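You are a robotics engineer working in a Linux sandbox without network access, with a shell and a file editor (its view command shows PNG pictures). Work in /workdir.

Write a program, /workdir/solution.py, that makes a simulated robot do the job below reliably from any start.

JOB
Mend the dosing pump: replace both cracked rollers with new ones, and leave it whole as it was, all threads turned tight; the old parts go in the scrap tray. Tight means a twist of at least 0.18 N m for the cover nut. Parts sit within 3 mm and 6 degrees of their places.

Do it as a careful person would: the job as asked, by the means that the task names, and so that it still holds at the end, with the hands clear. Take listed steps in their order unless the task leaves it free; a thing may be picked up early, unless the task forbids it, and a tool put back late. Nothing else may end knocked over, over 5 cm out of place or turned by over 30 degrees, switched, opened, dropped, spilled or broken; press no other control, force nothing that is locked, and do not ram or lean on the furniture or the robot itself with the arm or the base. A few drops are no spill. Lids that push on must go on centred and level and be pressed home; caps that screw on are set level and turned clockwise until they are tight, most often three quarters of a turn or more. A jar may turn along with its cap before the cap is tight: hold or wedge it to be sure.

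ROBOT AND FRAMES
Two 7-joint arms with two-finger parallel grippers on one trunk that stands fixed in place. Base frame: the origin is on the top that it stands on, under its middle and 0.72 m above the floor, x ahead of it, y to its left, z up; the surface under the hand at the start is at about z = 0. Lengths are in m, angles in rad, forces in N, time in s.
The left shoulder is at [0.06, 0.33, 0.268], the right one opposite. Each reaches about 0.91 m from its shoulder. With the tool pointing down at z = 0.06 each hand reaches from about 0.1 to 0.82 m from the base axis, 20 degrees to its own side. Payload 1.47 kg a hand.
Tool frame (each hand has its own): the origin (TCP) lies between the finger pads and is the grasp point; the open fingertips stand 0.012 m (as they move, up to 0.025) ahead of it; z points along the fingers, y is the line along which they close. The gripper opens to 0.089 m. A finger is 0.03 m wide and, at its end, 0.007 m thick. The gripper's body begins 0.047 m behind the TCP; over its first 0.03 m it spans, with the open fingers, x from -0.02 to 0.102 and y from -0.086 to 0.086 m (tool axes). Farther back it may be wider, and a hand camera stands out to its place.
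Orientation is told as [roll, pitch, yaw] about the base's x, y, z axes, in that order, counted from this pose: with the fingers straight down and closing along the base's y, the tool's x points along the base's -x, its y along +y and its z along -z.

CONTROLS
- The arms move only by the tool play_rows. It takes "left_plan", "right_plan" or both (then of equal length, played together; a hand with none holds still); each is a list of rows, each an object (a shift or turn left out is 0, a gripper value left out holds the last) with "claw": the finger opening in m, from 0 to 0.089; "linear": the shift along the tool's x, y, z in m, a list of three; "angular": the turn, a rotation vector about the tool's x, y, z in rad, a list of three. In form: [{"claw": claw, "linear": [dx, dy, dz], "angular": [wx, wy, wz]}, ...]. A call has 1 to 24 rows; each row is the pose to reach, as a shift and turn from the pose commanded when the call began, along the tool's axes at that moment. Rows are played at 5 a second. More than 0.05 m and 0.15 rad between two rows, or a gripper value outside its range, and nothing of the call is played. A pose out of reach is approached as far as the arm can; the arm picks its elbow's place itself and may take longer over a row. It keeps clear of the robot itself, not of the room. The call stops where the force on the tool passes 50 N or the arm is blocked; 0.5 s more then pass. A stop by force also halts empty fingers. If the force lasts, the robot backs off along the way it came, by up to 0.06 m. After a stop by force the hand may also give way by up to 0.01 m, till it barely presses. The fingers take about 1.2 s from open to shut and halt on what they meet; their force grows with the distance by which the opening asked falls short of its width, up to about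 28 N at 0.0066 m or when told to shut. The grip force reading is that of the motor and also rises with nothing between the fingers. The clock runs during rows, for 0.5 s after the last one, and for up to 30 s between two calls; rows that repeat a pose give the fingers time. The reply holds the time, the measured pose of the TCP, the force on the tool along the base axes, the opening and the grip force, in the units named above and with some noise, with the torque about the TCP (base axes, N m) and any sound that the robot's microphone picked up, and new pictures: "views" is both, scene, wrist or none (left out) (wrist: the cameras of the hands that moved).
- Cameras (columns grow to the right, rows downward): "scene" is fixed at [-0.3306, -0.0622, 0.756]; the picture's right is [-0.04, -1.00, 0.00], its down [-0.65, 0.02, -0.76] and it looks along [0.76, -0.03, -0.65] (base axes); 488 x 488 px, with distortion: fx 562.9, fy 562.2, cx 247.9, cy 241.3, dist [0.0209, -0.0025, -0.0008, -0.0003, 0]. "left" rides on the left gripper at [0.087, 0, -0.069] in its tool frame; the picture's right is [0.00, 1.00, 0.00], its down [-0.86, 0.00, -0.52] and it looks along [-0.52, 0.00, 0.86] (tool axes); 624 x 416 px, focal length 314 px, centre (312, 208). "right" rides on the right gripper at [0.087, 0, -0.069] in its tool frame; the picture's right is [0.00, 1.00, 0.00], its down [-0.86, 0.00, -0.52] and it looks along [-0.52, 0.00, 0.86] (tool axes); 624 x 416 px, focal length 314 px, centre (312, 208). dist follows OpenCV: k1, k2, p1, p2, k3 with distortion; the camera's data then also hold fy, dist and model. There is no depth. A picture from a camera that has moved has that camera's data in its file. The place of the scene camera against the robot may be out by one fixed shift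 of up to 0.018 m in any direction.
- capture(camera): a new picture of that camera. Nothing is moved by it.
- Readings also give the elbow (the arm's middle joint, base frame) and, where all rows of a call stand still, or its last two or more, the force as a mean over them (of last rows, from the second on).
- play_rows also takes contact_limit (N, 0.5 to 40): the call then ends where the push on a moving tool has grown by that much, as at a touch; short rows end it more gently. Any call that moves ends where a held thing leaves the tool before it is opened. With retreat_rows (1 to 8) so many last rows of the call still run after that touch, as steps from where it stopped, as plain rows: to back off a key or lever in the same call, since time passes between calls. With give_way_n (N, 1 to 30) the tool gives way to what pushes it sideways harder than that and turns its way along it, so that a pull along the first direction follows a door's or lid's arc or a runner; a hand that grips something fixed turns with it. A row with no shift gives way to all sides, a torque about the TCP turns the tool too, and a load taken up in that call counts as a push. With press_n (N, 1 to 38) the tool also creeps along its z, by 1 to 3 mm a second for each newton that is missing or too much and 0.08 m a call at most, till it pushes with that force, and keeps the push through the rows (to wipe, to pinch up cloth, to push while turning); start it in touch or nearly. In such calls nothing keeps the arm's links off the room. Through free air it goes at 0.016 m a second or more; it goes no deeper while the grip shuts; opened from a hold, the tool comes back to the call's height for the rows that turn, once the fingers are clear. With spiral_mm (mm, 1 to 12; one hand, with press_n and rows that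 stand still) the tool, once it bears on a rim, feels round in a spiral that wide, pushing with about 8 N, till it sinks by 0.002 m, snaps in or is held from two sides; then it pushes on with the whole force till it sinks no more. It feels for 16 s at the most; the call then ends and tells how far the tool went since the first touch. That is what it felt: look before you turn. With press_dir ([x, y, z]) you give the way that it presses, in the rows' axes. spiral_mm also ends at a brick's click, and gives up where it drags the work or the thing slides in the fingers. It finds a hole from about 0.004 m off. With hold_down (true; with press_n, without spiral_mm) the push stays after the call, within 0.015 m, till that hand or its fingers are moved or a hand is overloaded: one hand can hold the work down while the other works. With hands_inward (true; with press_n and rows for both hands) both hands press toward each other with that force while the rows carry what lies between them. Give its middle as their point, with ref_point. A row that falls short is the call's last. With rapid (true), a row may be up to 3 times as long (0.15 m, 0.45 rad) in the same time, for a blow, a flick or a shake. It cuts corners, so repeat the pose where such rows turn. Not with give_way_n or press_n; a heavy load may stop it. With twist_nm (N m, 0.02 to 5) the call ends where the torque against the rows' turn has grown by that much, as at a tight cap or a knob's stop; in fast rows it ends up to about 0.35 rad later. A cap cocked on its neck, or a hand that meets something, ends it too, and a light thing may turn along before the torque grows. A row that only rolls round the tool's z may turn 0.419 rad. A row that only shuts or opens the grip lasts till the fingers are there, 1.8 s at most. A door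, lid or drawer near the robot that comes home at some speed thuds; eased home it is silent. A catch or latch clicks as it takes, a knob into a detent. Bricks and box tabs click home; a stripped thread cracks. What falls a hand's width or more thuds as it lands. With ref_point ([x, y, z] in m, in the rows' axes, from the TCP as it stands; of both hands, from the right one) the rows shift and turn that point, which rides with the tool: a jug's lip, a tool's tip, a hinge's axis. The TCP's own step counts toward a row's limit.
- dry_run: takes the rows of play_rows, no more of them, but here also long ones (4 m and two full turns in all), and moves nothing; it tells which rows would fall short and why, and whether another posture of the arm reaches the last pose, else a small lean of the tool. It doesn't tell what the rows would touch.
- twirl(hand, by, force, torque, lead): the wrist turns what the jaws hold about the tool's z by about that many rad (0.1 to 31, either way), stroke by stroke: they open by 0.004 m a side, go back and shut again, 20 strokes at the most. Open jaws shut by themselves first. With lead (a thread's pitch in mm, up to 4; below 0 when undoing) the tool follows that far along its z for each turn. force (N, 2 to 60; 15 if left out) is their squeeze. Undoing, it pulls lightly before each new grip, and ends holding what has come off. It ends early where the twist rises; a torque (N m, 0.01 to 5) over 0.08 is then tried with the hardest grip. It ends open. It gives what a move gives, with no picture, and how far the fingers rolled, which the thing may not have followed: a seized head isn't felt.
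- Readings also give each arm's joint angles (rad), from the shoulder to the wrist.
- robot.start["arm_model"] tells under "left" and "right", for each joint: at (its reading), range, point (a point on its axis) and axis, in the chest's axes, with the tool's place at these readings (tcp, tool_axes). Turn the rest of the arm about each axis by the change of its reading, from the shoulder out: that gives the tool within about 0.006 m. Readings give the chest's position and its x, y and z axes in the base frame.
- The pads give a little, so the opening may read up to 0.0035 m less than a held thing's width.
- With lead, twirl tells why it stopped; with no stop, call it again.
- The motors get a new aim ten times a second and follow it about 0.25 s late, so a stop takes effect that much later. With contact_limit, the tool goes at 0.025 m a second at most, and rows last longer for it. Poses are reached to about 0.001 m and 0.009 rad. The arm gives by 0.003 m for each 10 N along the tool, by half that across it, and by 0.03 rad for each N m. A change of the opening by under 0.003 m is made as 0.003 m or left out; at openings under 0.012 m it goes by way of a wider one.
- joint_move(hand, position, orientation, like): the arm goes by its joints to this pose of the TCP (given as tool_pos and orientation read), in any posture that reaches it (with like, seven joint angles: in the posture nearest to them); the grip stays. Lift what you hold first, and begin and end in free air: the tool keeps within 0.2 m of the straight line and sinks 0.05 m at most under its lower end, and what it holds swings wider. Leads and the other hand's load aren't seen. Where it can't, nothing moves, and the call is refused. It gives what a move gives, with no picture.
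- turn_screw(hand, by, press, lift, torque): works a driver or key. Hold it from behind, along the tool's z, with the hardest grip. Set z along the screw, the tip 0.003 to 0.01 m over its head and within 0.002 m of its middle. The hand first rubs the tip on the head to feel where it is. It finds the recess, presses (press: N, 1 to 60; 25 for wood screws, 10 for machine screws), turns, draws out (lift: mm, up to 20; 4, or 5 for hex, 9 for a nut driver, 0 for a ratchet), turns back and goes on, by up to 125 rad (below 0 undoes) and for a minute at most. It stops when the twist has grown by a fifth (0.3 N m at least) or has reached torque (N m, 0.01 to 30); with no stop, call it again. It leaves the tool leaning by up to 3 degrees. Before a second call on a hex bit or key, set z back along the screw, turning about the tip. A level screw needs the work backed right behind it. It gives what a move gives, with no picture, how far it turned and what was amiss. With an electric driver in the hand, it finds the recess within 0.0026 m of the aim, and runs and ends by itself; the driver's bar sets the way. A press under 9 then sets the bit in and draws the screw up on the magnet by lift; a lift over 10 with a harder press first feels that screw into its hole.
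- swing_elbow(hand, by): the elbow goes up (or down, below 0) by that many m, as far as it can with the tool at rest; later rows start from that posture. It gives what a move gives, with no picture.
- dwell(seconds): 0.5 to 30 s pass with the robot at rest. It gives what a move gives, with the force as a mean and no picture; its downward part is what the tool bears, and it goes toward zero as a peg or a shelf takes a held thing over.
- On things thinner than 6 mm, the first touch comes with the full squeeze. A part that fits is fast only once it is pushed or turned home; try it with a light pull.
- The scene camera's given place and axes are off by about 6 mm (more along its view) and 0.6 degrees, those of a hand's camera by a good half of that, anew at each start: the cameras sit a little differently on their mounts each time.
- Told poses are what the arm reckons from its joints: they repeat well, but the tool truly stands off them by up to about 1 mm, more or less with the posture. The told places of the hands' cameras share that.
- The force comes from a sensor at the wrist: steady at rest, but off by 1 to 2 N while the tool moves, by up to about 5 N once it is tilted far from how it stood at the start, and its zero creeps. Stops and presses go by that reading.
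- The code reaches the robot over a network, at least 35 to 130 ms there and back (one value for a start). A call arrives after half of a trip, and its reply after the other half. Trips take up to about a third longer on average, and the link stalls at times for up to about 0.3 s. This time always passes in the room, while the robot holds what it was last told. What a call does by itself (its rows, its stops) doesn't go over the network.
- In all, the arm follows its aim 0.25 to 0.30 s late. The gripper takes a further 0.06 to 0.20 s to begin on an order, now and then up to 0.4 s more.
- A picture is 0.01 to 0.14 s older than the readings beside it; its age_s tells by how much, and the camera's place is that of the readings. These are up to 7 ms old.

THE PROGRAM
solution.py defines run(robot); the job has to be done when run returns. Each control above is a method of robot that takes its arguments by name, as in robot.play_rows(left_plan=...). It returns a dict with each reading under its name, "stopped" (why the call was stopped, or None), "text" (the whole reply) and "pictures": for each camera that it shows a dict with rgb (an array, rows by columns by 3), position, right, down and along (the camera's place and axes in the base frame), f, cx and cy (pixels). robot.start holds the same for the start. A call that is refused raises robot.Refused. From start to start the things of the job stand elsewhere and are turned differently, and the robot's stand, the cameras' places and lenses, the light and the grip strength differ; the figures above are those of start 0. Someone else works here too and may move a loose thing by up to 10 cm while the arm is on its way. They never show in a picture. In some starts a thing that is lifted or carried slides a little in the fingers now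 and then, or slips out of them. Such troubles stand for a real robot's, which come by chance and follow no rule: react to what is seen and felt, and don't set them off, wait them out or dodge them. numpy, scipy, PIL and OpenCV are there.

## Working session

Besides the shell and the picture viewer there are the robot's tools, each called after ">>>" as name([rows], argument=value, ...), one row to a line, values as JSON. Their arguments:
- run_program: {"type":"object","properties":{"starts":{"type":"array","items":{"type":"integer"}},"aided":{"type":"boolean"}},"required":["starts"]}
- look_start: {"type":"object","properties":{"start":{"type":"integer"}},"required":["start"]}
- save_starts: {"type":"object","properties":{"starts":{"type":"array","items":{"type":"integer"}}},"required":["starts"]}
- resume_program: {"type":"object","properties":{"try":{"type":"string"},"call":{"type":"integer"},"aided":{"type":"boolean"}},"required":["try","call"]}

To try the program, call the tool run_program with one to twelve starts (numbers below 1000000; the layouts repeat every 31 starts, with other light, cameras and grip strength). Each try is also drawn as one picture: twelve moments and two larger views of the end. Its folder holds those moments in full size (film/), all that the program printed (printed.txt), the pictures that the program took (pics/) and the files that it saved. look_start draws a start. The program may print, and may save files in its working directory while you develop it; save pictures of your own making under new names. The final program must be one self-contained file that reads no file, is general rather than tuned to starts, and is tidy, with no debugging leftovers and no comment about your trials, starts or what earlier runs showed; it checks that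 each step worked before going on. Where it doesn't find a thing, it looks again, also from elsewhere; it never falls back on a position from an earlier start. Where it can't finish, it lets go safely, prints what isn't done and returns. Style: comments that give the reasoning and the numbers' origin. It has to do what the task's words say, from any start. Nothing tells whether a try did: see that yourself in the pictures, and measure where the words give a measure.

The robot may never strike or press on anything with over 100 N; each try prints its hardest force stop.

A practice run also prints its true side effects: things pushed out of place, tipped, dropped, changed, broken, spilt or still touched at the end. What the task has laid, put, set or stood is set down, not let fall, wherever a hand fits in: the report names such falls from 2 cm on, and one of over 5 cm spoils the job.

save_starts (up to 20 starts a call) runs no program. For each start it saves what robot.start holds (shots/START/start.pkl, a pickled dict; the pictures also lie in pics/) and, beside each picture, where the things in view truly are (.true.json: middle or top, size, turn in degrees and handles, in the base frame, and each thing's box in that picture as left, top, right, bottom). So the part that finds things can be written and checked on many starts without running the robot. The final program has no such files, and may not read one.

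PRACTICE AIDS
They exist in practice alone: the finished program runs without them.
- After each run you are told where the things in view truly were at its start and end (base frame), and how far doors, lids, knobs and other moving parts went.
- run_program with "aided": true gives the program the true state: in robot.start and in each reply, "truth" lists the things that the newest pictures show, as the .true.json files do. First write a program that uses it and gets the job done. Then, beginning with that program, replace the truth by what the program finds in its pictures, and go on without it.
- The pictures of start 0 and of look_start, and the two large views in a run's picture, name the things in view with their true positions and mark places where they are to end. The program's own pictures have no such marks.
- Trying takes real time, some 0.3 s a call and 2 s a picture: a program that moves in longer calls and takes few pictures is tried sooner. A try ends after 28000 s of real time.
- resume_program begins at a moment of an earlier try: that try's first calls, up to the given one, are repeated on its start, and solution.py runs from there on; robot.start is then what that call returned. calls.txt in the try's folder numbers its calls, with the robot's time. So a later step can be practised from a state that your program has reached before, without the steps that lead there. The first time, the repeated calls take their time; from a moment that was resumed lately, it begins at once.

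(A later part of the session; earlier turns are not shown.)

View /workdir/start0/pics/000_scene.png

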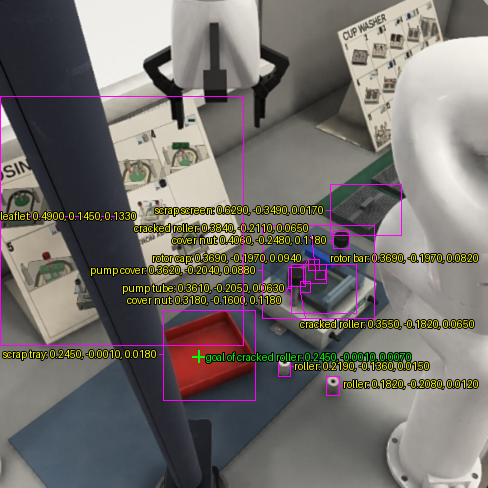

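```bash
cd /workdir && cat runs/018_start2/printed.txt | cut -c1-260 | head -50; grep -n "roll ->\|wind_up\|twist" runs/017_start71/log.txt | tail -60 | cut -c1-200
```

```text
start hand -88 nut (32.0, 0.11) T [-0.03, -0.03, -0.04, -0.02] w 0.0259 []
r hand 54 nut (174.0, 0.109) T [0.01, -0.01, -0.02, -0.01] w 0.0256 []
0 [] hand 48 nut (168.0, 0.109) T [-0.01, 0.0, -0.05, -0.02] w 0.0256 []
1 [] hand 42 nut (162.0, 0.109) T [0.02, 0.0, 0.0, 0.02] w 0.0256 []
2 [] hand 37 nut (157.0, 0.109) T [0.04, 0.0, -0.01, -0.01] w 0.0256 []
3 [] hand 31 nut (151.0, 0.109) T [0.06, 0.02, 0.03, 0.0] w 0.0256 []
4 [] hand 25 nut (145.0, 0.109) T [0.05, 0.05, 0.04, 0.01] w 0.0256 []
5 [] hand 20 nut (140.0, 0.109) T [0.07, 0.01, -0.01, 0.04] w 0.0256 []
6 [] hand 14 nut (134.0, 0.109) T [0.14, 0.1, 0.05, 0.03] w 0.0256 []
7 [] hand 8 nut (129.0, 0.109) T [0.12, 0.03, 0.06, 0.02] w 0.0259 []
8 [] hand 3 nut (125.0, 0.109) T [0.26, 0.12, 0.1, 0.11] w 0.0259 []
9 [] hand -3 nut (123.0, 0.109) T [0.26, 0.17, 0.04, 0.05] w 0.0259 []
10 [] hand -9 nut (123.0, 0.109) T [0.23, 0.1, -0.07, 0.0] w 0.0259 []
11 [] hand -14 nut (123.0, 0.109) T [0.15, 0.1, 0.03, 0.01] w 0.0256 []
12 [] hand -20 nut (122.0, 0.109) T [0.22, 0.14, -0.01, -0.02] w 0.0256 []
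13 [] hand -26 nut (119.0, 0.109) T [0.3, 0.19, 0.13, 0.06] w 0.0253 []
14 [] hand -32 nut (114.0, 0.109) T [0.38, 0.09, 0.09, 0.25] w 0.0253 []
15 [] hand -37 nut (111.0, 0.109) T [0.4, 0.33, 0.18, 0.12] w 0.0253 []
16 [] hand -43 nut (110.0, 0.109) T [0.34, 0.13, 0.16, 0.17] w 0.0256 []
open hand -43 nut (110.0, 0.109) T [-0.02, -0.03, -0.03, -0.03] w 0.0336 []
t: 591.1
left_tool_pos: [0.2618, -0.0878, 0.1368]
left_orientation: [0.001, 0.002, 1.904]
left_contact_force: [0.6, 0.4, 0.3]
left_mean force: [0.61, 0.35, 0.29]
left_ft_torque: [-0.08, 0.07, -0.02]
left_grip_width: 0.0397
left_grasp_force: 0.1
left_joint angles: [0.698, 0.106, 0.429, 2.204, -0.058, 0.84, -0.075]
left_elbow: [0.1061, 0.2629, 0.5539]
right_tool_pos: [0.3847, -0.6556, 0.4302]
right_orientation: [0.0, 0.0, 2.356]
right_contact_force: [0.1, -0.1, 0.7]
right_mean force: [0.22, -0.17, 0.64]
right_ft_torque: [0.03, 0.01, -0.01]
right_grip_width: 0.0888
right_grasp_force: 0.0
right_jo
twirl .3 hand 109 nut (110.0, 0.109) T [-0.02, -0.02, -0.02, -0.02] w 0.0397 []
t: 604.2
left_tool_pos: [0.2611, -0.0891, 0.1367]
left_orientation: [-0.002, 0.002, -0.093]
left_contact_force: [0.7, 0.7, 0.3]
left_mean force: [0.77, 0.62, 0.33]
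left_ft_torque: [-0.12, 0.09, -0.02]
left_grip_width: 0.0384
left_grasp_force: 0.1
left_joint angles: [0.564, 0.119, 0.567, 2.201, -0.08
twirl .6 hand -5 nut (108.0, 0.109) T [-0.02, -0.02, -0.02, -0.02] w 0.0384 []
226:[314 570s]   roll -> (5.0, 'z', 140.9, 'F', [-3.5, -0.1, 1.2], 'T', (0.01), 'w', 0.0256)
227:[318 579s]   roll -> (5.0, 'z', 140.2, 'F', [-3.7, 1.3, 0.4], 'T', (0.01), 'w', 0.0252)
228:[322 588s]   roll -> (5.01, 'z', 139.4, 'F', [-3.8, -0.7, 3.4], 'T', (0.01), 'w', 0.0252)
229:[326 597s]   roll -> (5.0, 'z', 138.3, 'F', [-2.9, 1.2, 1.4], 'T', (0.0), 'w', 0.0256)
230:[330 605s]    play_rows {'twist_nm': 0.1} stopped in row 9 (right hand): the torque grew by the amount asked; the com [] p [318.3, -230.4, 137.6] F [-1.2, -0.3, 0.5] w 0.0256
231:[330 605s]   roll -> (2.39, 'z', 137.6, 'F', [-1.2, -0.3, 0.5], 'T', (-0.02), 'w', 0.0256)
232:[331 606s]   roll -> ((0.2), 'z', 137.6, 'F', [0.4, 0.2, 0.1], 'T', (0.26), 'w', 0.0256)
233:[335 610s]   roll -> ((0.2), 'z', 137.6, 'F', [0.2, -0.6, 0.2], 'T', (0.42), 'w', 0.0256)
234:[339 614s]   roll -> ((0.08), 'z', 137.6, 'F', [0.0, 0.5, 0.3], 'T', (0.49), 'w', 0.0256)
235:[343 618s]   roll -> ((0.06), 'z', 137.5, 'F', [-0.1, -0.3, 0.2], 'T', (0.39), 'w', 0.0256)
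236:[347 622s]   roll -> ((0.05), 'z', 137.5, 'F', [-0.3, 0.4, 0.4], 'T', (0.35), 'w', 0.0256)
237:[351 626s]   roll -> ((0.13), 'z', 137.5, 'F', [0.4, 0.3, 0.0], 'T', (0.29), 'w', 0.026)
238:[355 630s]   roll -> ((0.16), 'z', 137.4, 'F', [-0.8, 0.3, 0.1], 'T', (0.22), 'w', 0.0256)
239:[358 633s]   wind_up -> (None, (-2.8, (-0.01)), [318.3, -229.9, 137.4])
240:[362 639s]    play_rows {'twist_nm': 0.1} stopped in row 2 (right hand): the torque grew by the amount asked; the com [] p [318.0, -230.4, 137.5] F [-0.5, -0.4, 0.5] w 0.0256
241:[362 639s]   roll -> (0.14, 'z', 137.5, 'F', [-0.5, -0.4, 0.5], 'T', (-0.41), 'w', 0.0256)
242:[363 640s]   roll -> ((0.2), 'z', 137.5, 'F', [0.2, 0.2, 0.1], 'T', (0.38), 'w', 0.0256)
243:[367 644s]   roll -> ((0.15), 'z', 137.4, 'F', [-0.1, 0.4, 0.3], 'T', (0.3), 'w', 0.026)
244:[371 648s]   roll -> ((0.18), 'z', 137.4, 'F', [-0.3, 0.1, 0.4], 'T', (0.21), 'w', 0.0256)
245:[375 652s]   roll -> ((0.2), 'z', 137.3, 'F', [-0.8, 0.5, 0.6], 'T', (0.23), 'w', 0.0256)
246:[379 656s]   roll -> ((0.2), 'z', 137.3, 'F', [-0.3, -0.4, 0.4], 'T', (0.35), 'w', 0.0256)
247:[383 660s]   roll -> ((0.12), 'z', 137.2, 'F', [0.3, 0.1, 0.1], 'T', (0.29), 'w', 0.026)
248:[387 664s]   roll -> ((0.2), 'z', 137.1, 'F', [1.3, 1.8, -0.1], 'T', (0.2), 'w', 0.0256)
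249:[391 667s]   roll -> ((0.2), 'z', 137.2, 'F', [3.7, -1.2, 0.2], 'T', (0.35), 'w', 0.0256)
250:[395 671s]   roll -> ((0.05), 'z', 137.3, 'F', [2.2, 0.7, 0.4], 'T', (0.33), 'w', 0.0256)
251:[399 675s]   roll -> ((0.12), 'z', 137.4, 'F', [2.9, -2.4, 0.3], 'T', (0.32), 'w', 0.026)
252:[403 679s]   roll -> ((0.13), 'z', 137.4, 'F', [2.7, -1.2, 0.0], 'T', (0.26), 'w', 0.026)
253:[407 683s]   roll -> ((0.15), 'z', 137.4, 'F', [0.7, 1.9, -0.1], 'T', (0.12), 'w', 0.0256)
254:[408 684s]   roll -> ((0.2), 'z', 137.3, 'F', [-0.5, -0.7, 0.9], 'T', (0.39), 'w', 0.0256)
255:[411 687s]   wind_up -> ((0.28500000000000003), (-2.8, (-0.01)), [318.4, -230.8, 137.3])
278:[443 740s]   roll -> (5.48, 'z', 141.1, 'F', [-0.9, -5.5, 1.6], 'T', (0.0), 'w', 0.0256)
279:[447 750s]   roll -> (5.37, 'z', 140.3, 'F', [-2.4, -4.8, 1.5], 'T', (0.01), 'w', 0.0256)
280:[451 760s]   roll -> (5.37, 'z', 139.1, 'F', [-1.6, -4.6, 1.6], 'T', (0.01), 'w', 0.0256)
281:[455 770s]   roll -> (5.37, 'z', 138.2, 'F', [-0.3, -2.3, 0.7], 'T', (0.01), 'w', 0.0256)
282:[459 780s]   roll -> (5.37, 'z', 137.4, 'F', [-1.5, -4.8, 1.3], 'T', (0.02), 'w', 0.0256)
283:[463 790s]   roll -> (5.38, 'z', 136.6, 'F', [-1.8, -4.7, 1.4], 'T', (0.01), 'w', 0.026)
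284:[467 801s]    play_rows {'twist_nm': 0.1} stopped in row 11 (right hand): the torque grew by the amount asked; the co [] p [407.1, -319.6, 135.8] F [1.1, 0.4, 0.3] w 0.0256
285:[467 801s]   roll -> (3.45, 'z', 135.8, 'F', [1.1, 0.4, 0.3], 'T', (-0.01), 'w', 0.0256)
286:[468 802s]   roll -> ((0.2), 'z', 135.8, 'F', [-0.8, -0.8, 0.6], 'T', (0.05), 'w', 0.0256)
287:[469 803s]   roll -> ((0.2), 'z', 135.7, 'F', [-0.6, -0.6, 0.7], 'T', (0.05), 'w', 0.0256)
288:[470 804s]   roll -> ((0.2), 'z', 135.7, 'F', [-0.6, -0.1, 0.2], 'T', (0.07), 'w', 0.0256)
289:[471 804s]   roll -> ((0.2), 'z', 135.7, 'F', [-3.0, 1.4, 1.0], 'T', (0.04), 'w', 0.0256)
290:[472 805s]   roll -> ((0.2), 'z', 135.7, 'F', [-4.3, -1.2, 1.4], 'T', (0.07), 'w', 0.0256)
291:[473 806s]   roll -> ((0.2), 'z', 135.6, 'F', [-4.0, -0.6, 1.0], 'T', (0.03), 'w', 0.0256)
292:[474 807s]   roll -> ((0.2), 'z', 135.6, 'F', [-4.0, -0.5, 1.3], 'T', (0.08), 'w', 0.0256)
293:[475 808s]   roll -> ((0.2), 'z', 135.6, 'F', [-6.2, 2.4, 2.0], 'T', (0.06), 'w', 0.0256)
294:[476 808s]   roll -> ((0.2), 'z', 135.5, 'F', [-5.4, 1.9, 2.0], 'T', (0.11), 'w', 0.0256)
295:[477 809s]   roll -> ((0.2), 'z', 135.5, 'F', [-5.3, 1.2, 2.7], 'T', (0.16), 'w', 0.0256)
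296:[478 810s]   roll -> ((0.16), 'z', 135.5, 'F', [-5.4, 1.8, 2.3], 'T', (0.24), 'w', 0.0252)
297:[481 813s]   wind_up -> (None, (-2.8, (-0.0025)), [405.3, -318.9, 135.5])
298:[485 821s]    play_rows {'twist_nm': 0.1} stopped in row 2 (right hand): the torque grew by the amount asked; the com [] p [407.1, -319.4, 135.8] F [1.6, -0.4, 0.5] w 0.0256
299:[485 821s]   roll -> (0.02, 'z', 135.8, 'F', [1.6, -0.4, 0.5], 'T', (-0.27), 'w', 0.0256)
300:[486 822s]   roll -> ((0.2), 'z', 135.8, 'F', [-1.2, -0.6, 1.5], 'T', (0.37), 'w', 0.0256)
301:[490 826s]   roll -> ((0.09), 'z', 135.8, 'F', [-1.0, -0.3, 1.2], 'T', (0.41), 'w', 0.0256)
302:[494 830s]   roll -> ((0.12), 'z', 135.7, 'F', [-0.6, -1.2, 0.5], 'T', (0.35), 'w', 0.0256)
303:[498 834s]   roll -> ((0.09), 'z', 135.7, 'F', [0.6, -2.1, 0.0], 'T', (0.3), 'w', 0.0256)
304:[502 838s]   roll -> ((0.12), 'z', 135.6, 'F', [-0.9, -3.3, 1.4], 'T', (0.29), 'w', 0.026)
305:[506 842s]   roll -> ((0.2), 'z', 135.5, 'F', [-2.4, -0.6, 1.4], 'T', (0.11), 'w', 0.0256)
306:[507 842s]   roll -> ((0.2), 'z', 135.4, 'F', [-0.1, -0.5, 0.2], 'T', (0.56), 'w', 0.0256)
307:[510 846s]   wind_up -> ((0.28500000000000003), (-2.8, (-0.0025)), [406.3, -319.2, 135.4])
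```

```bash
cd /workdir && for s in 62 73 76 91 83; do echo == $s; grep -v "   pic\|roll ->" runs/017_start$s/log.txt | tail -22 | cut -c1-260; done
```

```text
== 62
[73 48s]  FAIL leave the left arm cannot get to [ 0.505 -0.133  0.361]
CRASH Traceback (most recent call last):
  File "solution.py", line 1415, in run
    try: _run(_Guard(robot,GUARD_N,GUARD_S))
         ~~~~^^^^^^^^^^^^^^^^^^^^^^^^^^^^^^^
  File "solution.py", line 1332, in run
    mechanic.leave()
    ~~~~~~~~~~~~~~^^
  File "solution.py", line 1377, in g
    try: r=f(self,*a,**kw)
           ~^^^^^^^^^^^^^^
  File "solution.py", line 1322, in leave
    self.go([(at(self.arm.pos, max(self.arm.pos[2], 0.3)), None, 0.0)])
    ~~~~~~~^^^^^^^^^^^^^^^^^^^^^^^^^^^^^^^^^^^^^^^^^^^^^^^^^^^^^^^^^^^^
  File "solution.py", line 823, in go
    stopped = self.arm.follow(stops, opening, **options)
  File "solution.py", line 194, in follow
    stopped = self.play(poses[k:k + 24], claw, **options)
  File "solution.py", line 188, in play
    raise Failure("the %s arm cannot get to %s" % (self.side, np.round(poses[-1][0], 3)))
<run_path>.Failure: the left arm cannot get to [ 0.505 -0.133  0.361]

== 73
[0 0s] find_pump
[3 4s]   approach -> ([250.0, -44.0, 380.0], 0, 0.45, 'q', [0.7, 0.0, 0.2, 1.6, 0.4, 1.8, -2.2])
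[4 4s]   find_pump -> ([261.6, -249.3], -1.575, 'err', [([-0.4, 0.7], (-0.004))], 'mount', [0.0, 0.0, 0.0, 0.0, 0.0, 0.0], 'gains', [0.963, 0.991, 1.048], 'left')
[4 4s] park
[6 10s]    joint_move [-0.932, 0.0, 0.148, 1.456, -0.002, 1.684, 0.0]
[6 10s]   park -> ('right', [385.0, -655.2, 430.9], [-0.932, 0.0, 0.148, 1.456, -0.002, 1.684, 0.0])
[6 10s] measure_pump
[7 10s]   dry 8 : row 6, 7, 8 (row 6: the arm would meet the other arm; short by 0.033 m and 0.0 rad; no clear posture reaches the last pose from here; it does with the tool turned
[9 14s]   approach -> ([262.0, -249.0, 190.0], -45, 0.0, 'q', [1.0, 0.5, 0.3, 1.4, -0.2, 1.2, -2.6])
[11 14s]   dry 10 : row 3, 4, 5, 6, 7, 8, 9, 10 (row 3: the arm would meet the other arm; short by 0.0 m and 0.052 rad; another posture of the arm reaches the last pose)
[12 14s]   dry 11 : row 3, 4, 5, 6, 7, 8, 9, 10, 11 (row 3: the arm would meet the other arm; short by 0.0 m and 0.087 rad; another posture of the arm reaches the last pose)
[13 14s]   dry 9 : row 4, 5, 6, 7, 8, 9 (row 4: the arm would meet the other arm; short by 0.0 m and 0.541 rad; another posture of the arm reaches the last pose)
[14 14s]   dry 7 : row 3, 4, 5, 6, 7 (row 3: the arm would meet the other arm; short by 0.0 m and 0.087 rad; another posture of the arm reaches the last pose)
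[15 14s]   dry 7 : row 3, 4, 5, 6, 7 (row 3: the arm would meet the other arm; short by 0.0 m and 0.087 rad; another posture of the arm reaches the last pose)
[15 14s]  FAIL measure_pump the pump's place could not be measured
Not finished: the pump's place could not be measured
[15 14s] leave
== 76
[0 0s] find_pump
[3 4s]   approach -> ([250.0, -44.0, 380.0], 0, 0.45, 'q', [0.9, 0.0, 0.0, 1.6, 0.4, 1.8, -2.2])
[4 4s]   find_pump -> ([213.0, -196.2], -1.57, 'err', [([1.0, 3.8], (0.001))], 'mount', [0.0, 0.0, 0.0, 0.0, 0.0, 0.0], 'gains', [0.978, 0.988, 1.035], 'left')
[4 4s] park
[6 10s]    joint_move [-1.192, 0.007, 0.407, 1.447, -0.002, 1.691, 0.007]
[6 10s]   park -> ('right', [385.6, -656.0, 430.5], [-1.192, 0.007, 0.407, 1.447, -0.002, 1.691, 0.007])
[6 10s] measure_pump
[8 14s]   approach -> ([213.0, -196.0, 190.0], 0, 0.0, 'q', [1.1, 0.3, 0.2, 1.8, -0.1, 1.1, -1.8])
[10 14s]   dry 9 : row 3, 4, 5, 6, 7, 8, 9 (row 3: the arm would meet the other arm; short by 0.0 m and 0.14 rad; another posture of the arm reaches the last pose)
[11 14s]   dry 10 : row 3, 4, 5, 6, 7, 8, 9, 10 (row 3: the arm would meet the other arm; short by 0.0 m and 0.175 rad; another posture of the arm reaches the last pose)
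[12 14s]   dry 7 : row 3, 4, 5, 6, 7 (row 3: the arm would meet the other arm; short by 0.0 m and 0.192 rad; another posture of the arm reaches the last pose)
[13 14s]   dry 6 : row 3, 4, 5, 6 (row 3: the arm would meet the other arm; short by 0.0 m and 0.14 rad; another posture of the arm reaches the last pose)
[14 14s]   dry 6 : row 3, 4, 5, 6 (row 3: the arm would meet the other arm; short by 0.0 m and 0.14 rad; another posture of the arm reaches the last pose)
[14 14s]  FAIL measure_pump the pump's place could not be measured
Not finished: the pump's place could not be measured
[14 14s] leave
== 91
[0 0s] find_pump
[3 3s]   approach -> ([250.0, -32.0, 380.0], 0, 0.45, 'q', [0.7, -0.0, 0.2, 1.6, 0.3, 1.8, -2.2])
[4 3s]   find_pump -> ([159.0, -150.7], -1.567, 'err', [([-3.0, -0.7], (0.004))], 'mount', [0.0, 0.0, 0.0, 0.0, 0.0, 0.0], 'gains', [0.992, 1.018, 0.99], 'left')
[4 3s] park
[6 10s]    joint_move [-1.009, -0.002, 0.222, 1.459, -0.002, 1.684, 0.002]
[6 10s]   park -> ('right', [384.0, -656.2, 430.0], [-1.009, -0.002, 0.222, 1.459, -0.002, 1.684, 0.002])
[6 10s] measure_pump
[8 14s]   approach -> ([159.0, -151.0, 190.0], 0, 0.0, 'q', [0.9, 0.1, 0.5, 2.0, -0.1, 1.0, -1.7])
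[10 14s]   dry 9 : row 4, 5, 6, 7, 8, 9 (row 4: the arm would meet the other arm; short by 0.0 m and 0.175 rad; another posture of the arm reaches the last pose)
[11 14s]   dry 10 : row 4, 5, 6, 7, 8, 9, 10 (row 4: the arm would meet the other arm; short by 0.0 m and 0.244 rad; another posture of the arm reaches the last pose)
[12 14s]   dry 7 : row 4, 5, 6, 7 (row 4: the arm would meet the other arm; short by 0.0 m and 0.297 rad; another posture of the arm reaches the last pose)
[13 14s]   dry 6 : row 4, 5, 6 (row 4: the arm would meet the other arm; short by 0.0 m and 0.175 rad; no clear posture reaches the last pose from here; it does with the tool turned
[14 14s]   dry 6 : row 4, 5, 6 (row 4: the arm would meet the other arm; short by 0.0 m and 0.175 rad; no clear posture reaches the last pose from here; it does with the tool turned
[14 14s]  FAIL measure_pump the pump's place could not be measured
Not finished: the pump's place could not be measured
[14 14s] leave
== 83
[448 347s]   dry 7 : row 3, 4, 5, 6, 7 (row 3: the arm would meet the other arm; short by 0.032 m and 0.07 rad; no clear posture reaches the last pose from here)
[449 347s]   dry 8 : row 3, 4, 5, 6, 7, 8 (row 3: the arm would meet the other arm; short by 0.056 m and 0.349 rad; no clear posture reaches the last pose from here)
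[450 347s]   dry 11 : row 8, 9, 10, 11 (row 8: the arm would meet the other arm; short by 0.009 m and 0.209 rad; no clear posture reaches the last pose from here)
[451 347s]   dry 8 : row 3, 4, 5, 6, 7, 8 (row 3: the arm would meet the other arm; short by 0.038 m and 0.175 rad; no clear posture reaches the last pose from here)
[452 347s]   dry 9 : row 3, 4, 5, 6, 7, 8, 9 (row 3: the arm would meet the other arm; short by 0.026 m and 0.192 rad; no clear posture reaches the last pose from here)
[453 347s]   dry 8 : row 3, 4, 5, 6, 7, 8 (row 3: the arm would meet the other arm; short by 0.02 m and 0.192 rad; no clear posture reaches the last pose from here)
[454 347s]   dry 7 : row 3, 4, 5, 6, 7 (row 3: the arm would meet the other arm; short by 0.043 m and 0.209 rad; no clear posture reaches the last pose from here)
[455 347s]   dry 8 : row 3, 4, 5, 6, 7, 8 (row 3: the arm would meet the other arm; short by 0.019 m and 0.157 rad; no clear posture reaches the last pose from here)
[456 347s]   dry 11 : row 8, 9, 10, 11 (row 8: the arm would meet the other arm; short by 0.025 m and 0.541 rad; no clear posture reaches the last pose from here)
[457 347s]   dry 8 : row 3, 4, 5, 6, 7, 8 (row 3: the arm would meet the other arm; short by 0.053 m and 0.279 rad; no clear posture reaches the last pose from here)
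[458 347s]   dry 8 : row 3, 4, 5, 6, 7, 8 (row 3: the arm would meet the other arm; short by 0.026 m and 0.105 rad; no clear posture reaches the last pose from here)
[459 347s]   dry 9 : row 3, 4, 5, 6, 7, 8, 9 (row 3: the arm would meet the other arm; short by 0.003 m and 0.035 rad; no clear posture reaches the last pose from here)
[460 347s]   dry 7 : row 3, 4, 5, 6, 7 (row 3: the arm would meet the other arm; short by 0.02 m and 0.035 rad; no clear posture reaches the last pose from here)
[461 347s]   dry 8 : row 3, 4, 5, 6, 7, 8 (row 3: the arm would meet the other arm; short by 0.019 m and 0.175 rad; no clear posture reaches the last pose from here)
[462 347s]   dry 8 : row 3, 4, 5, 6, 7, 8 (row 3: the arm would meet the other arm; short by 0.05 m and 0.262 rad; no clear posture reaches the last pose from here)
[463 347s]   dry 8 : row 3, 4, 5, 6, 7, 8 (row 3: the arm would meet the other arm; short by 0.012 m and 0.105 rad; no clear posture reaches the last pose from here)
[464 347s]   dry 7 : row 4, 5, 6, 7 (row 4: the arm would meet the other arm; short by 0.077 m and 0.297 rad; no clear posture reaches the last pose from here)
[465 347s]   dry 11 : row 7, 8, 9, 10, 11 (row 7: the arm would meet the other arm; short by 0.027 m and 0.541 rad; no clear posture reaches the last pose from here)
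[466 347s]   dry 7 : row 4, 5, 6, 7 (row 4: the arm would meet the other arm; short by 0.082 m and 0.297 rad; no clear posture reaches the last pose from here)
[466 347s]  FAIL pick_up the arm has no way there
Not finished: the arm has no way there
[466 347s] leave
```

```bash
cd /workdir && ls runs/017_start71; cat runs/017_start71/printed.txt | cut -c1-300; tail -5 runs/017_start71/calls.txt; ls runs/017_start71/film | head -20; python3 - <<'E'
import json,glob
f=sorted(glob.glob('runs/017_start71/*.json'));print(f)
E
grep -v "   pic\|roll ->" runs/017_start71/log.txt | cut -c1-210 | head -150
```

```text
calls.txt
film
film.png
log.txt
pics
printed.txt
solution.py
The pump is mended.
calls 514 dry 45 robot 850 s wall 615 s
510 845.7 s dwell
511 846.9 s play_rows
512 848.1 s play_rows
513 848.1 s capture
514 849.5 s play_rows
00_0s.png
01_37s.png
02_64s.png
03_104s.png
04_150s.png
05_213s.png
06_272s.png
07_381s.png
08_526s.png
09_686s.png
10_762s.png
11_850s.png
[]
[0 0s] find_pump
[3 3s]   approach -> ([250.0, -57.0, 380.0], 0, 0.45, 'q', [0.7, 0.1, 0.2, 1.6, 0.3, 1.8, -2.2])
[4 3s]   find_pump -> ([354.5, -280.3], 5.496, 'err', [([-7.5, -6.3], (-0.002))], 'mount', [0.0, 0.0, 0.0, 0.0, 0.0, 0.0], 'gains', [0.998, 0.994, 1.008], 'left')
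[4 3s] park
[5 5s]   park -> ('left', [385.3, 5.5, 430.1], [0.604, -0.002, 0.178, 1.461, 0.003, 1.682, -2.192])
[5 5s] find_pump
[10 18s]   approach -> ([333.0, -270.0, 380.0], 0, 0.45, 'q', [0.9, -0.3, -0.6, 1.9, -0.0, 2.0, -2.8])
[11 18s]   find_pump -> ([360.4, -271.5], 5.499, 'err', [([-1.6, 2.5], (0.002))], 'mount', [0.0, 0.0, 0.0, 0.0, 0.0, 0.0], 'gains', [0.97, 0.996, 1.038], 'right')
[11 18s] measure_pump
[15 30s]   approach -> ([360.0, -272.0, 190.0], 45, 0.0, 'q', [-0.8, -0.8, 0.9, 2.6, 0.6, 1.2, 2.0])
[17 32s]    swing_elbow [-0.12, -0.557, 0.293, 2.644, 0.178, 1.042, 2.396]
[17 32s]    swing_elbow {'hand': 'right', 'by': 0.15} None ['right hand out of reach, approached as far as the arm can: row 1'] p [359.8, -271.6, 189.6] F [-0.1, -0.5, -0.2] w 0.0452
[20 38s]   approach -> ([360.0, -272.0, 190.0], -135, 0.0, 'q', [0.5, -0.6, -0.3, 2.6, -0.2, 1.0, -0.4])
[21 38s]   measure_pump -> ([363.2, -274.3], 5.497, 'err', [([1.2, -0.3], (-0.0))], 'mount', [-0.0046, 0.0025, -0.0074, 0.0003, 0.0025, 0.0014], 'gains', [0.97, 0.996, 1.038], 'right')
[21 38s] survey
[24 46s]   approach -> ([363.0, -303.0, 360.0], 29, 0.45, 'q', [-0.5, -0.3, 0.6, 1.9, -0.0, 1.9, 2.7])
[28 56s]   approach -> ([230.0, -76.0, 360.0], 0, 0.45, 'q', [2.1, -0.8, -0.9, 2.0, -0.2, 1.8, -1.8])
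[29 56s]   free_spots -> [([335.0, -490.0], 60), ([360.0, -515.0], 0), ([365.0, -545.0], 30)]
[29 56s]   survey -> [([88.0, -98.0, 33.0], 'err [0.6, -0.2, 0.0] tilt 0 dyaw -0'), ([291.0, -95.0, 27.0], 'err [1.3, -1.4, 0.0] tilt 0 dyaw -2'), ([360.0, -107.0, 27.0], 'err [0.4, -1.1, 0.0] tilt 0 dyaw -44')
[29 56s] unscrew nut
[30 59s]    swing_elbow [1.253, -0.374, -0.421, 2.007, 0.199, 1.765, -2.251]
[30 59s]    swing_elbow {'hand': 'right', 'by': 0.15} None ['right hand out of reach, approached as far as the arm can: row 1'] p [229.5, -76.6, 360.2] F [-1.0, 0.1, -0.6] w 0.04
[33 66s]   approach -> ([319.0, -230.0, 137.0], -159, 0.0, 'q', [0.3, -0.6, 0.1, 2.7, 0.1, 1.0, -0.1])
[34 69s]   lower -> (0.0, 'F', [-0.1, -0.2, 0.3])
[36 69s]   stroke_ends -> [-2.8, 2.8]
[69 142s] lay_aside nut
[69 142s]   free_spots -> [([465.0, -190.0], 0), ([490.0, -215.0], 0), ([515.0, -240.0], 0)]
[71 147s]   approach -> ([465.0, -190.0, 29.0], -120, -0.0, 'q', [0.5, 0.2, -0.2, 2.4, 0.0, 0.6, -0.7])
[72 149s]    play_rows {'contact_limit': 3} stopped in row 7 (right hand): the force on the tool changed by as much as  [] p [465.3, -190.9, 30.9] F [-0.8, -0.5, 0.8] w 0.026
[72 149s]   lower -> (7.2, 'F', [-0.8, -0.5, 0.8])
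[74 151s] unscrew nut
[76 155s]   approach -> ([407.0, -318.0, 137.0], -178, 0.0, 'q', [0.2, -0.4, -0.2, 2.5, -0.1, 1.0, 0.1])
[77 157s]   lower -> (0.4, 'F', [0.0, -0.4, 0.0])
[79 157s]   stroke_ends -> [-2.8, 2.8]
[112 235s] lay_aside nut
[112 235s]   free_spots -> [([515.0, -240.0], 0), ([460.0, -400.0], 0), ([545.0, -315.0], 0)]
[114 240s]   approach -> ([515.0, -240.0, 29.0], -120, 0.0, 'q', [0.5, 0.3, -0.3, 2.3, 0.2, 0.6, -1.0])
[115 241s]    play_rows {'contact_limit': 3} stopped in row 5 (right hand): the force on the tool changed by as much as  [] p [514.1, -240.9, 40.3] F [-0.2, -0.2, -0.2] w 0.0256
[116 243s]    play_rows {'contact_limit': 5} stopped in row 4 (right hand): the force on the tool changed by as much as  [] p [515.2, -239.8, 31.3] F [-0.1, -0.1, 0.7] w 0.0256
[116 243s]   lower -> (7.8, 'F', [-0.1, -0.1, 0.7])
[118 245s] take_out cover
[120 248s]   approach -> ([363.0, -274.0, 137.0], -135, 0.0, 'q', [0.5, -0.5, -0.3, 2.6, -0.2, 1.0, -0.5])
[121 250s]   lower -> (0.6, 'F', [-0.3, -0.4, 0.2])
[122 252s]   close_on -> ([-0.0, -0.0, 12.7], 'err [1.2, -0.3, 0.0] tilt 0 dyaw -0', 0.012)
[123 256s] lay_aside cover
[123 256s]   free_spots -> [([335.0, -490.0], 60), ([360.0, -515.0], 0), ([365.0, -545.0], 30)]
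[125 260s]   approach -> ([335.0, -490.0, 87.0], -120, -0.01, 'q', [0.4, -0.5, -0.9, 2.7, -0.6, 0.8, -1.2])
[126 262s]    play_rows {'contact_limit': 3} stopped in row 7 (right hand): the force on the tool changed by as much as  [] p [335.0, -490.0, 86.9] F [-0.1, -0.2, -2.0] w 0.012
[126 262s]   lower -> (5.2, 'F', [-0.1, -0.2, -2.0])
[128 264s] take_out rotor cap
[129 265s]    swing_elbow [0.079, -0.449, -0.609, 2.698, -0.351, 0.852, -1.299]
[129 265s]    swing_elbow {'hand': 'right', 'by': 0.15} None ['right hand out of reach, approached as far as the arm can: row 1'] p [335.8, -489.4, 132.3] F [-0.4, -0.1, -0.1] w 0.0244
[131 269s]   approach -> ([370.0, -267.0, 115.0], 135, 0.0, 'q', [-0.0, -0.4, 0.2, 2.7, 0.1, 0.9, 0.9])
[132 272s]   lower -> (-0.3, 'F', [0.1, -0.1, 0.0])
[133 273s]   close_on -> ([-0.7, -0.0, 13.7], 'err [1.3, -0.2, 0.0] tilt 0 dyaw -0', 0.0181)
[134 274s]    play_rows {'contact_limit': 25} None ['heard: pop'] p [371.1, -266.9, 134.7] F [-0.1, 0.0, -0.1] w 0.0181
[134 274s] lay_aside rotor cap
[134 274s]   free_spots -> [([460.0, -395.0], 0), ([310.0, -150.0], 0), ([440.0, -420.0], 0)]
[137 282s]   approach -> ([310.0, -149.0, 27.0], -60, 0.0, 'q', [0.7, -0.2, -0.1, 2.8, -0.0, 0.5, -1.4])
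[138 284s]    play_rows {'contact_limit': 3} stopped in row 6 (right hand): the force on the tool changed by as much as  [] p [310.0, -149.0, 29.7] F [-0.4, 0.1, 0.9] w 0.0181
[138 284s]   lower -> (8.0, 'F', [-0.4, 0.1, 0.9])
[140 286s] take_out rotor bar
[143 293s]   approach -> ([370.0, -267.0, 104.0], 135, 0.0, 'q', [-0.0, -0.4, 0.2, 2.7, 0.1, 0.9, 0.9])
[144 295s]   lower -> (0.1, 'F', [0.1, 0.0, 0.1])
[145 297s]   close_on -> ([0.1, -0.0, 16.6], 'err [1.3, -0.2, 0.0] tilt 0 dyaw -0', 0.02)
[146 299s] lay_aside rotor bar
[146 299s]   free_spots -> [([555.0, -300.0], 45), ([455.0, -410.0], 30), ([230.0, -95.0], 90)]
[148 304s]   approach -> ([555.0, -300.0, 27.0], -135, -0.0, 'q', [0.0, 0.4, 0.1, 2.1, -0.0, 0.6, -0.7])
[149 306s]    play_rows {'contact_limit': 3} stopped in row 7 (right hand): the force on the tool changed by as much as  [] p [555.0, -299.8, 26.1] F [-0.4, -0.2, 0.5] w 0.02
[149 306s]   lower -> (4.5, 'F', [-0.4, -0.2, 0.5])
[151 308s] take_out cracked roller
[153 313s]   approach -> ([356.0, -253.0, 90.0], 135, 0.0, 'q', [0.0, -0.4, 0.2, 2.7, 0.1, 0.8, 0.9])
[154 315s]   lower -> (0.3, 'F', [-0.4, 0.0, -0.3])
[155 316s]   close_on -> ([-0.8, -0.0, 12.8], 'err [0.8, 0.3, 0.0] tilt 0 dyaw -0', 0.0181)
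[156 319s] scrap cracked roller
[158 323s]   approach -> ([88.0, -99.0, 44.0], 150, 0.0, 'q', [0.6, -1.1, 0.8, 2.9, 0.7, 1.3, 1.4])
[161 327s]    play_rows {'contact_limit': 3} stopped in row 8 (right hand): the force on the tool changed by as much as  [] p [88.2, -99.0, 43.9] F [-0.2, -0.3, 1.1] w 0.0181
[161 327s]   lower -> (5.1, 'F', [-0.2, -0.3, 1.1])
[163 329s] take_out cracked roller
[165 333s]   approach -> ([385.0, -282.0, 90.0], 135, 0.0, 'q', [0.3, -0.3, -0.2, 2.7, -0.1, 0.8, 1.0])
[166 336s]   lower -> (-1.3, 'F', [-0.4, 0.2, -0.3])
[167 337s]   close_on -> ([0.0, -0.0, 10.9], 'err [0.8, 0.3, 0.0] tilt 0 dyaw -0', 0.0181)
[168 340s] scrap cracked roller
[170 344s]   approach -> ([125.0, -100.0, 42.0], 150, 0.0, 'q', [0.9, -0.8, 0.4, 2.9, 0.4, 1.1, 1.5])
[173 348s]    play_rows {'contact_limit': 3} stopped in row 9 (right hand): the force on the tool changed by as much as  [] p [125.0, -99.7, 42.0] F [-0.3, -0.4, 0.7] w 0.0181
[173 348s]   lower -> (5.1, 'F', [-0.3, -0.4, 0.7])
[175 350s] pick_up new roller
[177 353s]   approach -> ([291.0, -95.0, 40.0], -135, 0.0, 'q', [0.7, -0.2, 0.1, 2.7, 0.0, 0.6, -0.0])
[178 353s]   recognise -> (True, [291.9, -93.3, 27.0], 'err [1.9, 0.7, 0.0] tilt 0 dyaw -2')
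[180 357s]   lower -> (0.2, 'F', [-0.3, -0.2, 0.0])
[183 359s]   close_on -> ([0.3, 0.0, 12.5], 'err [2.9, 1.4, 1.8] tilt 0 dyaw -2', 0.0181)
[184 360s] put_in new roller
[186 365s]   approach -> ([356.0, -252.0, 90.0], 135, 0.0, 'q', [0.2, -0.4, 0.1, 2.8, 0.0, 0.8, 1.0])
[187 365s]   slid -> ([0.3, -0.3, -0.0], (1.0), 'err [2.6, -1.9, 2.4] tilt 1 dyaw 88')
[188 366s]    play_rows {'contact_limit': 4} stopped in row 3 (right hand): the force on the tool changed by as much as  [] p [355.9, -252.1, 124.5] F [-0.4, -0.2, 0.7] w 0.0181
[189 367s]    play_rows {'contact_limit': 6} stopped in row 2 (right hand): the force on the tool changed by as much as  [] p [356.5, -251.9, 124.2] F [-0.2, 0.1, 0.7] w 0.0181
[189 367s]   lower -> (36.7, 'F', [-0.2, 0.1, 0.7])
[190 374s]    play_rows {'press_n': 6, 'spiral_mm': 4} stopped in row 5 (right hand): it sank and bears again, or is held from two [] p [356.4, -254.5, 91.4] F [-0.2, 0.0, 0.8] w 0.0181
[193 376s]   check_seat -> (([-0.3, -0.4, 0.0], (0.74)), 'err [1.8, 0.3, 0.0] tilt 0 dyaw 88')
[193 376s] pick_up new roller
[195 380s]   approach -> ([360.0, -107.0, 40.0], -150, 0.0, 'q', [0.5, -0.1, 0.1, 2.6, 0.0, 0.6, 0.1])
[196 380s]   recognise -> (True, [361.6, -105.2, 27.0], 'err [1.6, 0.8, -0.0] tilt 0 dyaw -44')
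[198 384s]   lower -> (-0.1, 'F', [0.1, -0.2, 0.0])
[201 386s]   close_on -> ([0.2, 0.0, 11.9], 'err [2.1, 0.8, 0.6] tilt 0 dyaw -44', 0.0181)
[202 387s] put_in new roller
[204 392s]   approach -> ([385.0, -282.0, 89.0], 135, 0.0, 'q', [0.2, -0.3, -0.0, 2.7, -0.0, 0.8, 0.9])
[205 392s]   slid -> ([-0.0, -0.2, 0.0], (0.91), 'err [1.6, -1.3, 1.1] tilt 0 dyaw 31')
[206 393s]    play_rows {'contact_limit': 4} stopped in row 4 (right hand): the force on the tool changed by as much as  [] p [385.1, -283.0, 120.6] F [0.1, -0.9, 0.1] w 0.0181
[207 394s]    play_rows {'contact_limit': 6} stopped in row 2 (right hand): the force on the tool changed by as much as  [] p [385.1, -282.5, 121.0] F [-0.2, -0.2, 0.5] w 0.0181
[207 394s]   lower -> (34.1, 'F', [-0.2, -0.2, 0.5])
[208 400s]    play_rows {'press_n': 6, 'spiral_mm': 4} stopped in row 5 (right hand): it sank and bears again, or is held from two [] p [385.2, -283.4, 89.8] F [-0.3, -0.1, 0.8] w 0.0181
[211 402s]   check_seat -> (([0.2, -0.6, 0.0], (0.91)), 'err [0.8, 0.3, 0.0] tilt 0 dyaw 32')
[211 402s] pick_up rotor bar
[213 407s]   approach -> ([555.0, -300.0, 26.0], -135, 0.0, 'q', [0.2, 0.3, -0.1, 2.1, 0.1, 0.7, -0.8])
[214 407s]   recognise -> (True, [552.9, -302.0, 10.0], 'err [-1.1, -3.0, -0.0] tilt 0 dyaw -0')
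[216 410s]   lower -> (0.3, 'F', [0.4, -0.7, 0.7])
[220 412s]   approach -> ([553.0, -302.0, 26.0], -135, 0.0, 'q', [0.2, 0.3, -0.1, 2.1, 0.0, 0.7, -0.8])
[221 412s]   recognise -> (True, [553.7, -301.7, 10.0], 'err [-0.3, -2.7, -0.0] tilt 0 dyaw -0')
[223 415s]   lower -> (0.2, 'F', [0.3, -0.7, 0.4])
[225 416s]    play_rows {'contact_limit': 5} stopped in row 1 (right hand): the force on the tool changed by as much as  [] p [554.3, -302.6, 26.0] F [0.9, -1.5, -0.8] w 0.0356
[226 418s]   close_on -> ([-2.2, 0.0, 21.0], 'err [-2.0, -4.3, -5.0] tilt 0 dyaw -0', 0.02)
[227 419s] put_in rotor bar
[229 424s]   approach -> ([372.0, -269.0, 108.0], 135, 0.0, 'q', [0.1, -0.4, 0.1, 2.7, 0.1, 0.8, 0.9])
[230 424s]   slid -> ([-2.9, -0.7, 0.0], (0.45), 'err [-2.0, 3.5, -5.6] tilt 1 dyaw -89')
[231 425s]    play_rows {'contact_limit': 4} stopped in row 5 (right hand): the force on the tool changed by as much as  [] p [371.4, -268.2, 122.1] F [-0.1, -0.3, 0.6] w 0.02
[232 426s]    play_rows {'contact_limit': 6} stopped in row 2 (right hand): the force on the tool changed by as much as  [] p [371.5, -268.2, 122.1] F [-0.3, -0.3, 0.4] w 0.02
[232 426s]   lower -> (16.1, 'F', [-0.3, -0.3, 0.4])
[233 432s]    play_rows {'press_n': 6, 'spiral_mm': 4} stopped in row 5 (right hand): it sank and bears again, or is held from two [] p [367.9, -266.8, 111.9] F [0.0, 1.5, -0.2] w 0.02
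[237 452s]   check_seat -> (([-2.5, 1.8, -0.0], (0.84)), 'err [1.3, -0.2, 0.0] tilt 0 dyaw -0')
[237 452s] pick_up rotor cap
[240 459s]   approach -> ([310.0, -149.0, 30.0], -60, 0.0, 'q', [0.8, -0.2, -0.2, 2.8, -0.1, 0.6, -1.4])
[241 459s]   recognise -> (True, [310.5, -149.2, 16.0], 'err [0.5, 0.8, -0.0] tilt 0 dyaw 1')
[243 462s]   lower -> (-0.9, 'F', [0.1, 0.5, -0.1])
[246 464s]   close_on -> ([-1.3, 0.0, 13.7], 'err [1.2, 0.0, -1.6] tilt 0 dyaw 1', 0.0176)
[247 466s] put_in rotor cap
[250 473s]   approach -> ([371.0, -268.0, 115.0], 135, 0.0, 'q', [0.1, -0.4, 0.1, 2.7, 0.1, 0.8, 0.9])
[251 473s]   slid -> ([-0.3, -0.0, 0.0], (0.78), 'err [0.1, 0.4, -2.1] tilt 0 dyaw -15')
[252 475s]    play_rows {'contact_limit': 4} stopped in row 5 (right hand): the force on the tool changed by as much as  [] p [370.9, -268.0, 118.8] F [-0.7, -0.2, 1.2] w 0.0176
[253 476s]    play_rows {'contact_limit': 6} stopped in row 2 (right hand): the force on the tool changed by as much as  [] p [371.0, -268.0, 118.9] F [-0.3, -0.1, 1.2] w 0.0176
[253 476s]   lower -> (6.2, 'F', [-0.3, -0.1, 1.2])
[254 484s]    play_rows {'press_n': 6, 'spiral_mm': 4} stopped in row 5 (right hand): it sank and bears again, or is held from two [] p [370.4, -268.8, 114.2] F [-0.3, 0.6, 1.0] w 0.0176
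[254 484s] snap_cap
[255 486s]    play_rows {'press_n': 12} None ['heard: snap'] p [369.9, -268.0, 112.9] F [-5.6, 2.0, 12.2] w 0.0176
[258 488s]   check_seat -> (([0.1, -0.7, -0.0], (0.98)), 'err [1.3, -0.2, 0.0] tilt 0 dyaw -1')
[258 488s] pick_up cover
[260 493s]   approach -> ([335.0, -490.0, 86.0], -120, 0.0, 'q', [0.1, -0.5, -0.7, 2.7, -0.4, 0.8, -1.3])
[261 493s]   recognise -> (True, [336.0, -488.9, 77.0], 'err [1.0, 1.1, 3.0] tilt 0 dyaw -1')
[263 496s]   lower -> (-1.2, 'F', [0.0, -0.1, 0.2])
[266 498s]   close_on -> ([0.4, -0.0, 11.0], 'err [0.7, 0.5, 1.6] tilt 0 dyaw -0', 0.012)
[267 499s] put_in cover
```

```bash
cd /workdir && grep -H "park ->" runs/01[67]*/log.txt | cut -c1-170; grep -n "pick_up new roller" runs/017_start83/log.txt; grep -v "   pic\|roll ->" runs/017_start83/log.txt | awk 'NR<=30' | cut -c1-200; grep -h "stopped in" runs/017*/log.txt | sed 's/.*stopped in row [0-9]* ([a-z]* hand): //' | cut -c1-35 | sort | uniq -c
```

```text
runs/017_start2/log.txt:[6 11s]   park -> ('right', [384.4, -655.6, 430.2], [1.876, 0.002, -2.663, 1.459, 0.0, 1.684, 0.0])
runs/017_start62/log.txt:[9 15s]   park -> ('right', [385.3, -654.5, 431.3], [-1.007, 0.002, 0.223, 1.45, -0.003, 1.691, 0.0])
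runs/017_start63/log.txt:[6 12s]   park -> ('right', [386.6, -653.7, 430.2], [-1.087, 0.002, 0.305, 1.456, 0.002, 1.688, -0.003])
runs/017_start67/log.txt:[5 8s]   park -> ('left', [273.2, 180.2, 430.3], [0.661, -0.653, -0.026, 2.021, -0.019, 1.77, -2.168])
runs/017_start71/log.txt:[5 5s]   park -> ('left', [385.3, 5.5, 430.1], [0.604, -0.002, 0.178, 1.461, 0.003, 1.682, -2.192])
runs/017_start72/log.txt:[5 7s]   park -> ('right', [305.5, -202.7, 429.5], [0.518, -0.609, -0.026, 2.0, -0.01, 1.744, -2.197])
runs/017_start73/log.txt:[6 10s]   park -> ('right', [385.0, -655.2, 430.9], [-0.932, 0.0, 0.148, 1.456, -0.002, 1.684, 0.0])
runs/017_start76/log.txt:[6 10s]   park -> ('right', [385.6, -656.0, 430.5], [-1.192, 0.007, 0.407, 1.447, -0.002, 1.691, 0.007])
runs/017_start83/log.txt:[6 11s]   park -> ('right', [385.3, -655.6, 430.2], [1.929, -0.002, -2.712, 1.456, -0.002, 1.686, 0.0])
runs/017_start85/log.txt:[5 6s]   park -> ('left', [272.6, 180.9, 429.3], [0.693, -0.654, -0.047, 2.025, -0.026, 1.772, -2.166])
runs/017_start91/log.txt:[6 10s]   park -> ('right', [384.0, -656.2, 430.0], [-1.009, -0.002, 0.222, 1.459, -0.002, 1.684, 0.002])
118:[195 328s] pick_up new roller
133:[211 347s] pick_up new roller
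187:[262 347s] pick_up new roller
241:[313 347s] pick_up new roller
295:[364 347s] pick_up new roller
349:[415 347s] pick_up new roller
[0 0s] find_pump
[3 4s]   approach -> ([250.0, 26.0, 380.0], 0, 0.45, 'q', [0.5, -0.2, 0.3, 1.8, 0.4, 1.8, -2.4])
[4 4s]   find_pump -> ([160.9, -153.2], -1.575, 'err', [([-1.1, -3.2], (-0.004))], 'mount', [0.0, 0.0, 0.0, 0.0, 0.0, 0.0], 'gains', [0.995, 1.0, 1.005], 'left')
[4 4s] park
[6 11s]    joint_move [1.929, -0.002, -2.712, 1.456, -0.002, 1.686, 0.0]
[6 11s]   park -> ('right', [385.3, -655.6, 430.2], [1.929, -0.002, -2.712, 1.456, -0.002, 1.686, 0.0])
[6 11s] measure_pump
[8 14s]   approach -> ([161.0, -153.0, 190.0], 0, 0.0, 'q', [0.8, 0.1, 0.6, 2.0, -0.1, 1.0, -1.7])
[12 21s]   approach -> ([161.0, -153.0, 190.0], 180, 0.0, 'q', [0.9, 0.1, 0.4, 2.0, -0.1, 1.0, 1.4])
[13 21s]   measure_pump -> ([161.4, -150.5], -1.576, 'err', [([-0.6, -0.5], (-0.006))], 'mount', [0.001, -0.0001, 0.001, 0.0009, 0.0017, 0.0006], 'gains', [0.995, 1.0, 1.005], 'left')
[13 21s] survey
[16 28s]   approach -> ([230.0, -170.0, 360.0], 0, 0.45, 'q', [0.8, 0.4, 0.3, 1.2, 0.3, 1.8, -2.0])
[19 31s]   approach -> ([252.0, 126.0, 360.0], 0, 0.45, 'q', [0.5, -0.4, 0.0, 2.0, 0.3, 1.9, -2.5])
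[20 31s]   free_spots -> [([290.0, 25.0], 165), ([300.0, 55.0], 165), ([305.0, 90.0], 165)]
[20 31s]   survey -> [([143.0, 183.0, 33.0], 'err [0.9, -0.9, 0.0] tilt 0 dyaw -0'), ([189.0, 69.0, 27.0], 'err [-0.7, -1.2, 0.0] tilt 0 dyaw -54'), ([75.0, -254.0, 27.0], 'err [-1.3, -0.3, -0.0] tilt
[20 31s] unscrew nut
[22 38s]   approach -> ([162.0, -88.0, 137.0], 104, 0.0, 'q', [0.0, -0.2, 1.2, 2.3, 0.3, 1.0, -0.2])
[23 41s]   lower -> (0.1, 'F', [0.5, 0.4, 0.0])
[25 41s]   stroke_ends -> [-2.8, 2.8]
[58 111s] lay_aside nut
[58 111s]   free_spots -> [([290.0, -155.0], 0), ([290.0, -125.0], 0), ([290.0, -185.0], 0)]
[59 112s]    swing_elbow [-0.504, 0.188, 1.869, 2.283, -0.225, 0.927, 2.189]
[59 112s]    swing_elbow {'hand': 'left', 'by': 0.15} None ['left hand out of reach, approached as far as the arm can: row 1'] p [161.5, -88.2, 167.1] F [0.0, 0.0, -0.1] w 0.026
[61 115s]   approach -> ([290.0, -125.0, 28.0], -160, -0.0, 'q', [0.2, 0.6, 0.9, 2.0, -0.7, 0.8, 1.9])
[62 117s]    play_rows {'contact_limit': 3} stopped in row 7 (left hand): the force on the tool changed by as much as w [] p [289.4, -124.9, 31.0] F [-0.1, 0.8, 0.9] w 0.026
[62 117s]   lower -> (7.7, 'F', [-0.1, 0.8, 0.9])
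[64 119s] unscrew nut
[65 121s]    swing_elbow [0.672, 0.379, 0.449, 2.061, -0.232, 0.752, 1.613]
[65 121s]    swing_elbow {'hand': 'left', 'by': 0.15} None ['left hand out of reach, approached as far as the arm can: row 1'] p [290.4, -124.6, 76.0] F [-0.1, 0.2, 0.1] w 0.0387
[67 125s]   approach -> ([161.0, -212.0, 137.0], 101, 0.0, 'q', [0.7, 0.4, 0.8, 1.8, -0.3, 1.1, 0.2])
     11 it sank and bears again, or is held
      1 the arm was blocked; the commanded 
    120 the force on the tool changed by as
     34 the torque grew by the amount asked
```

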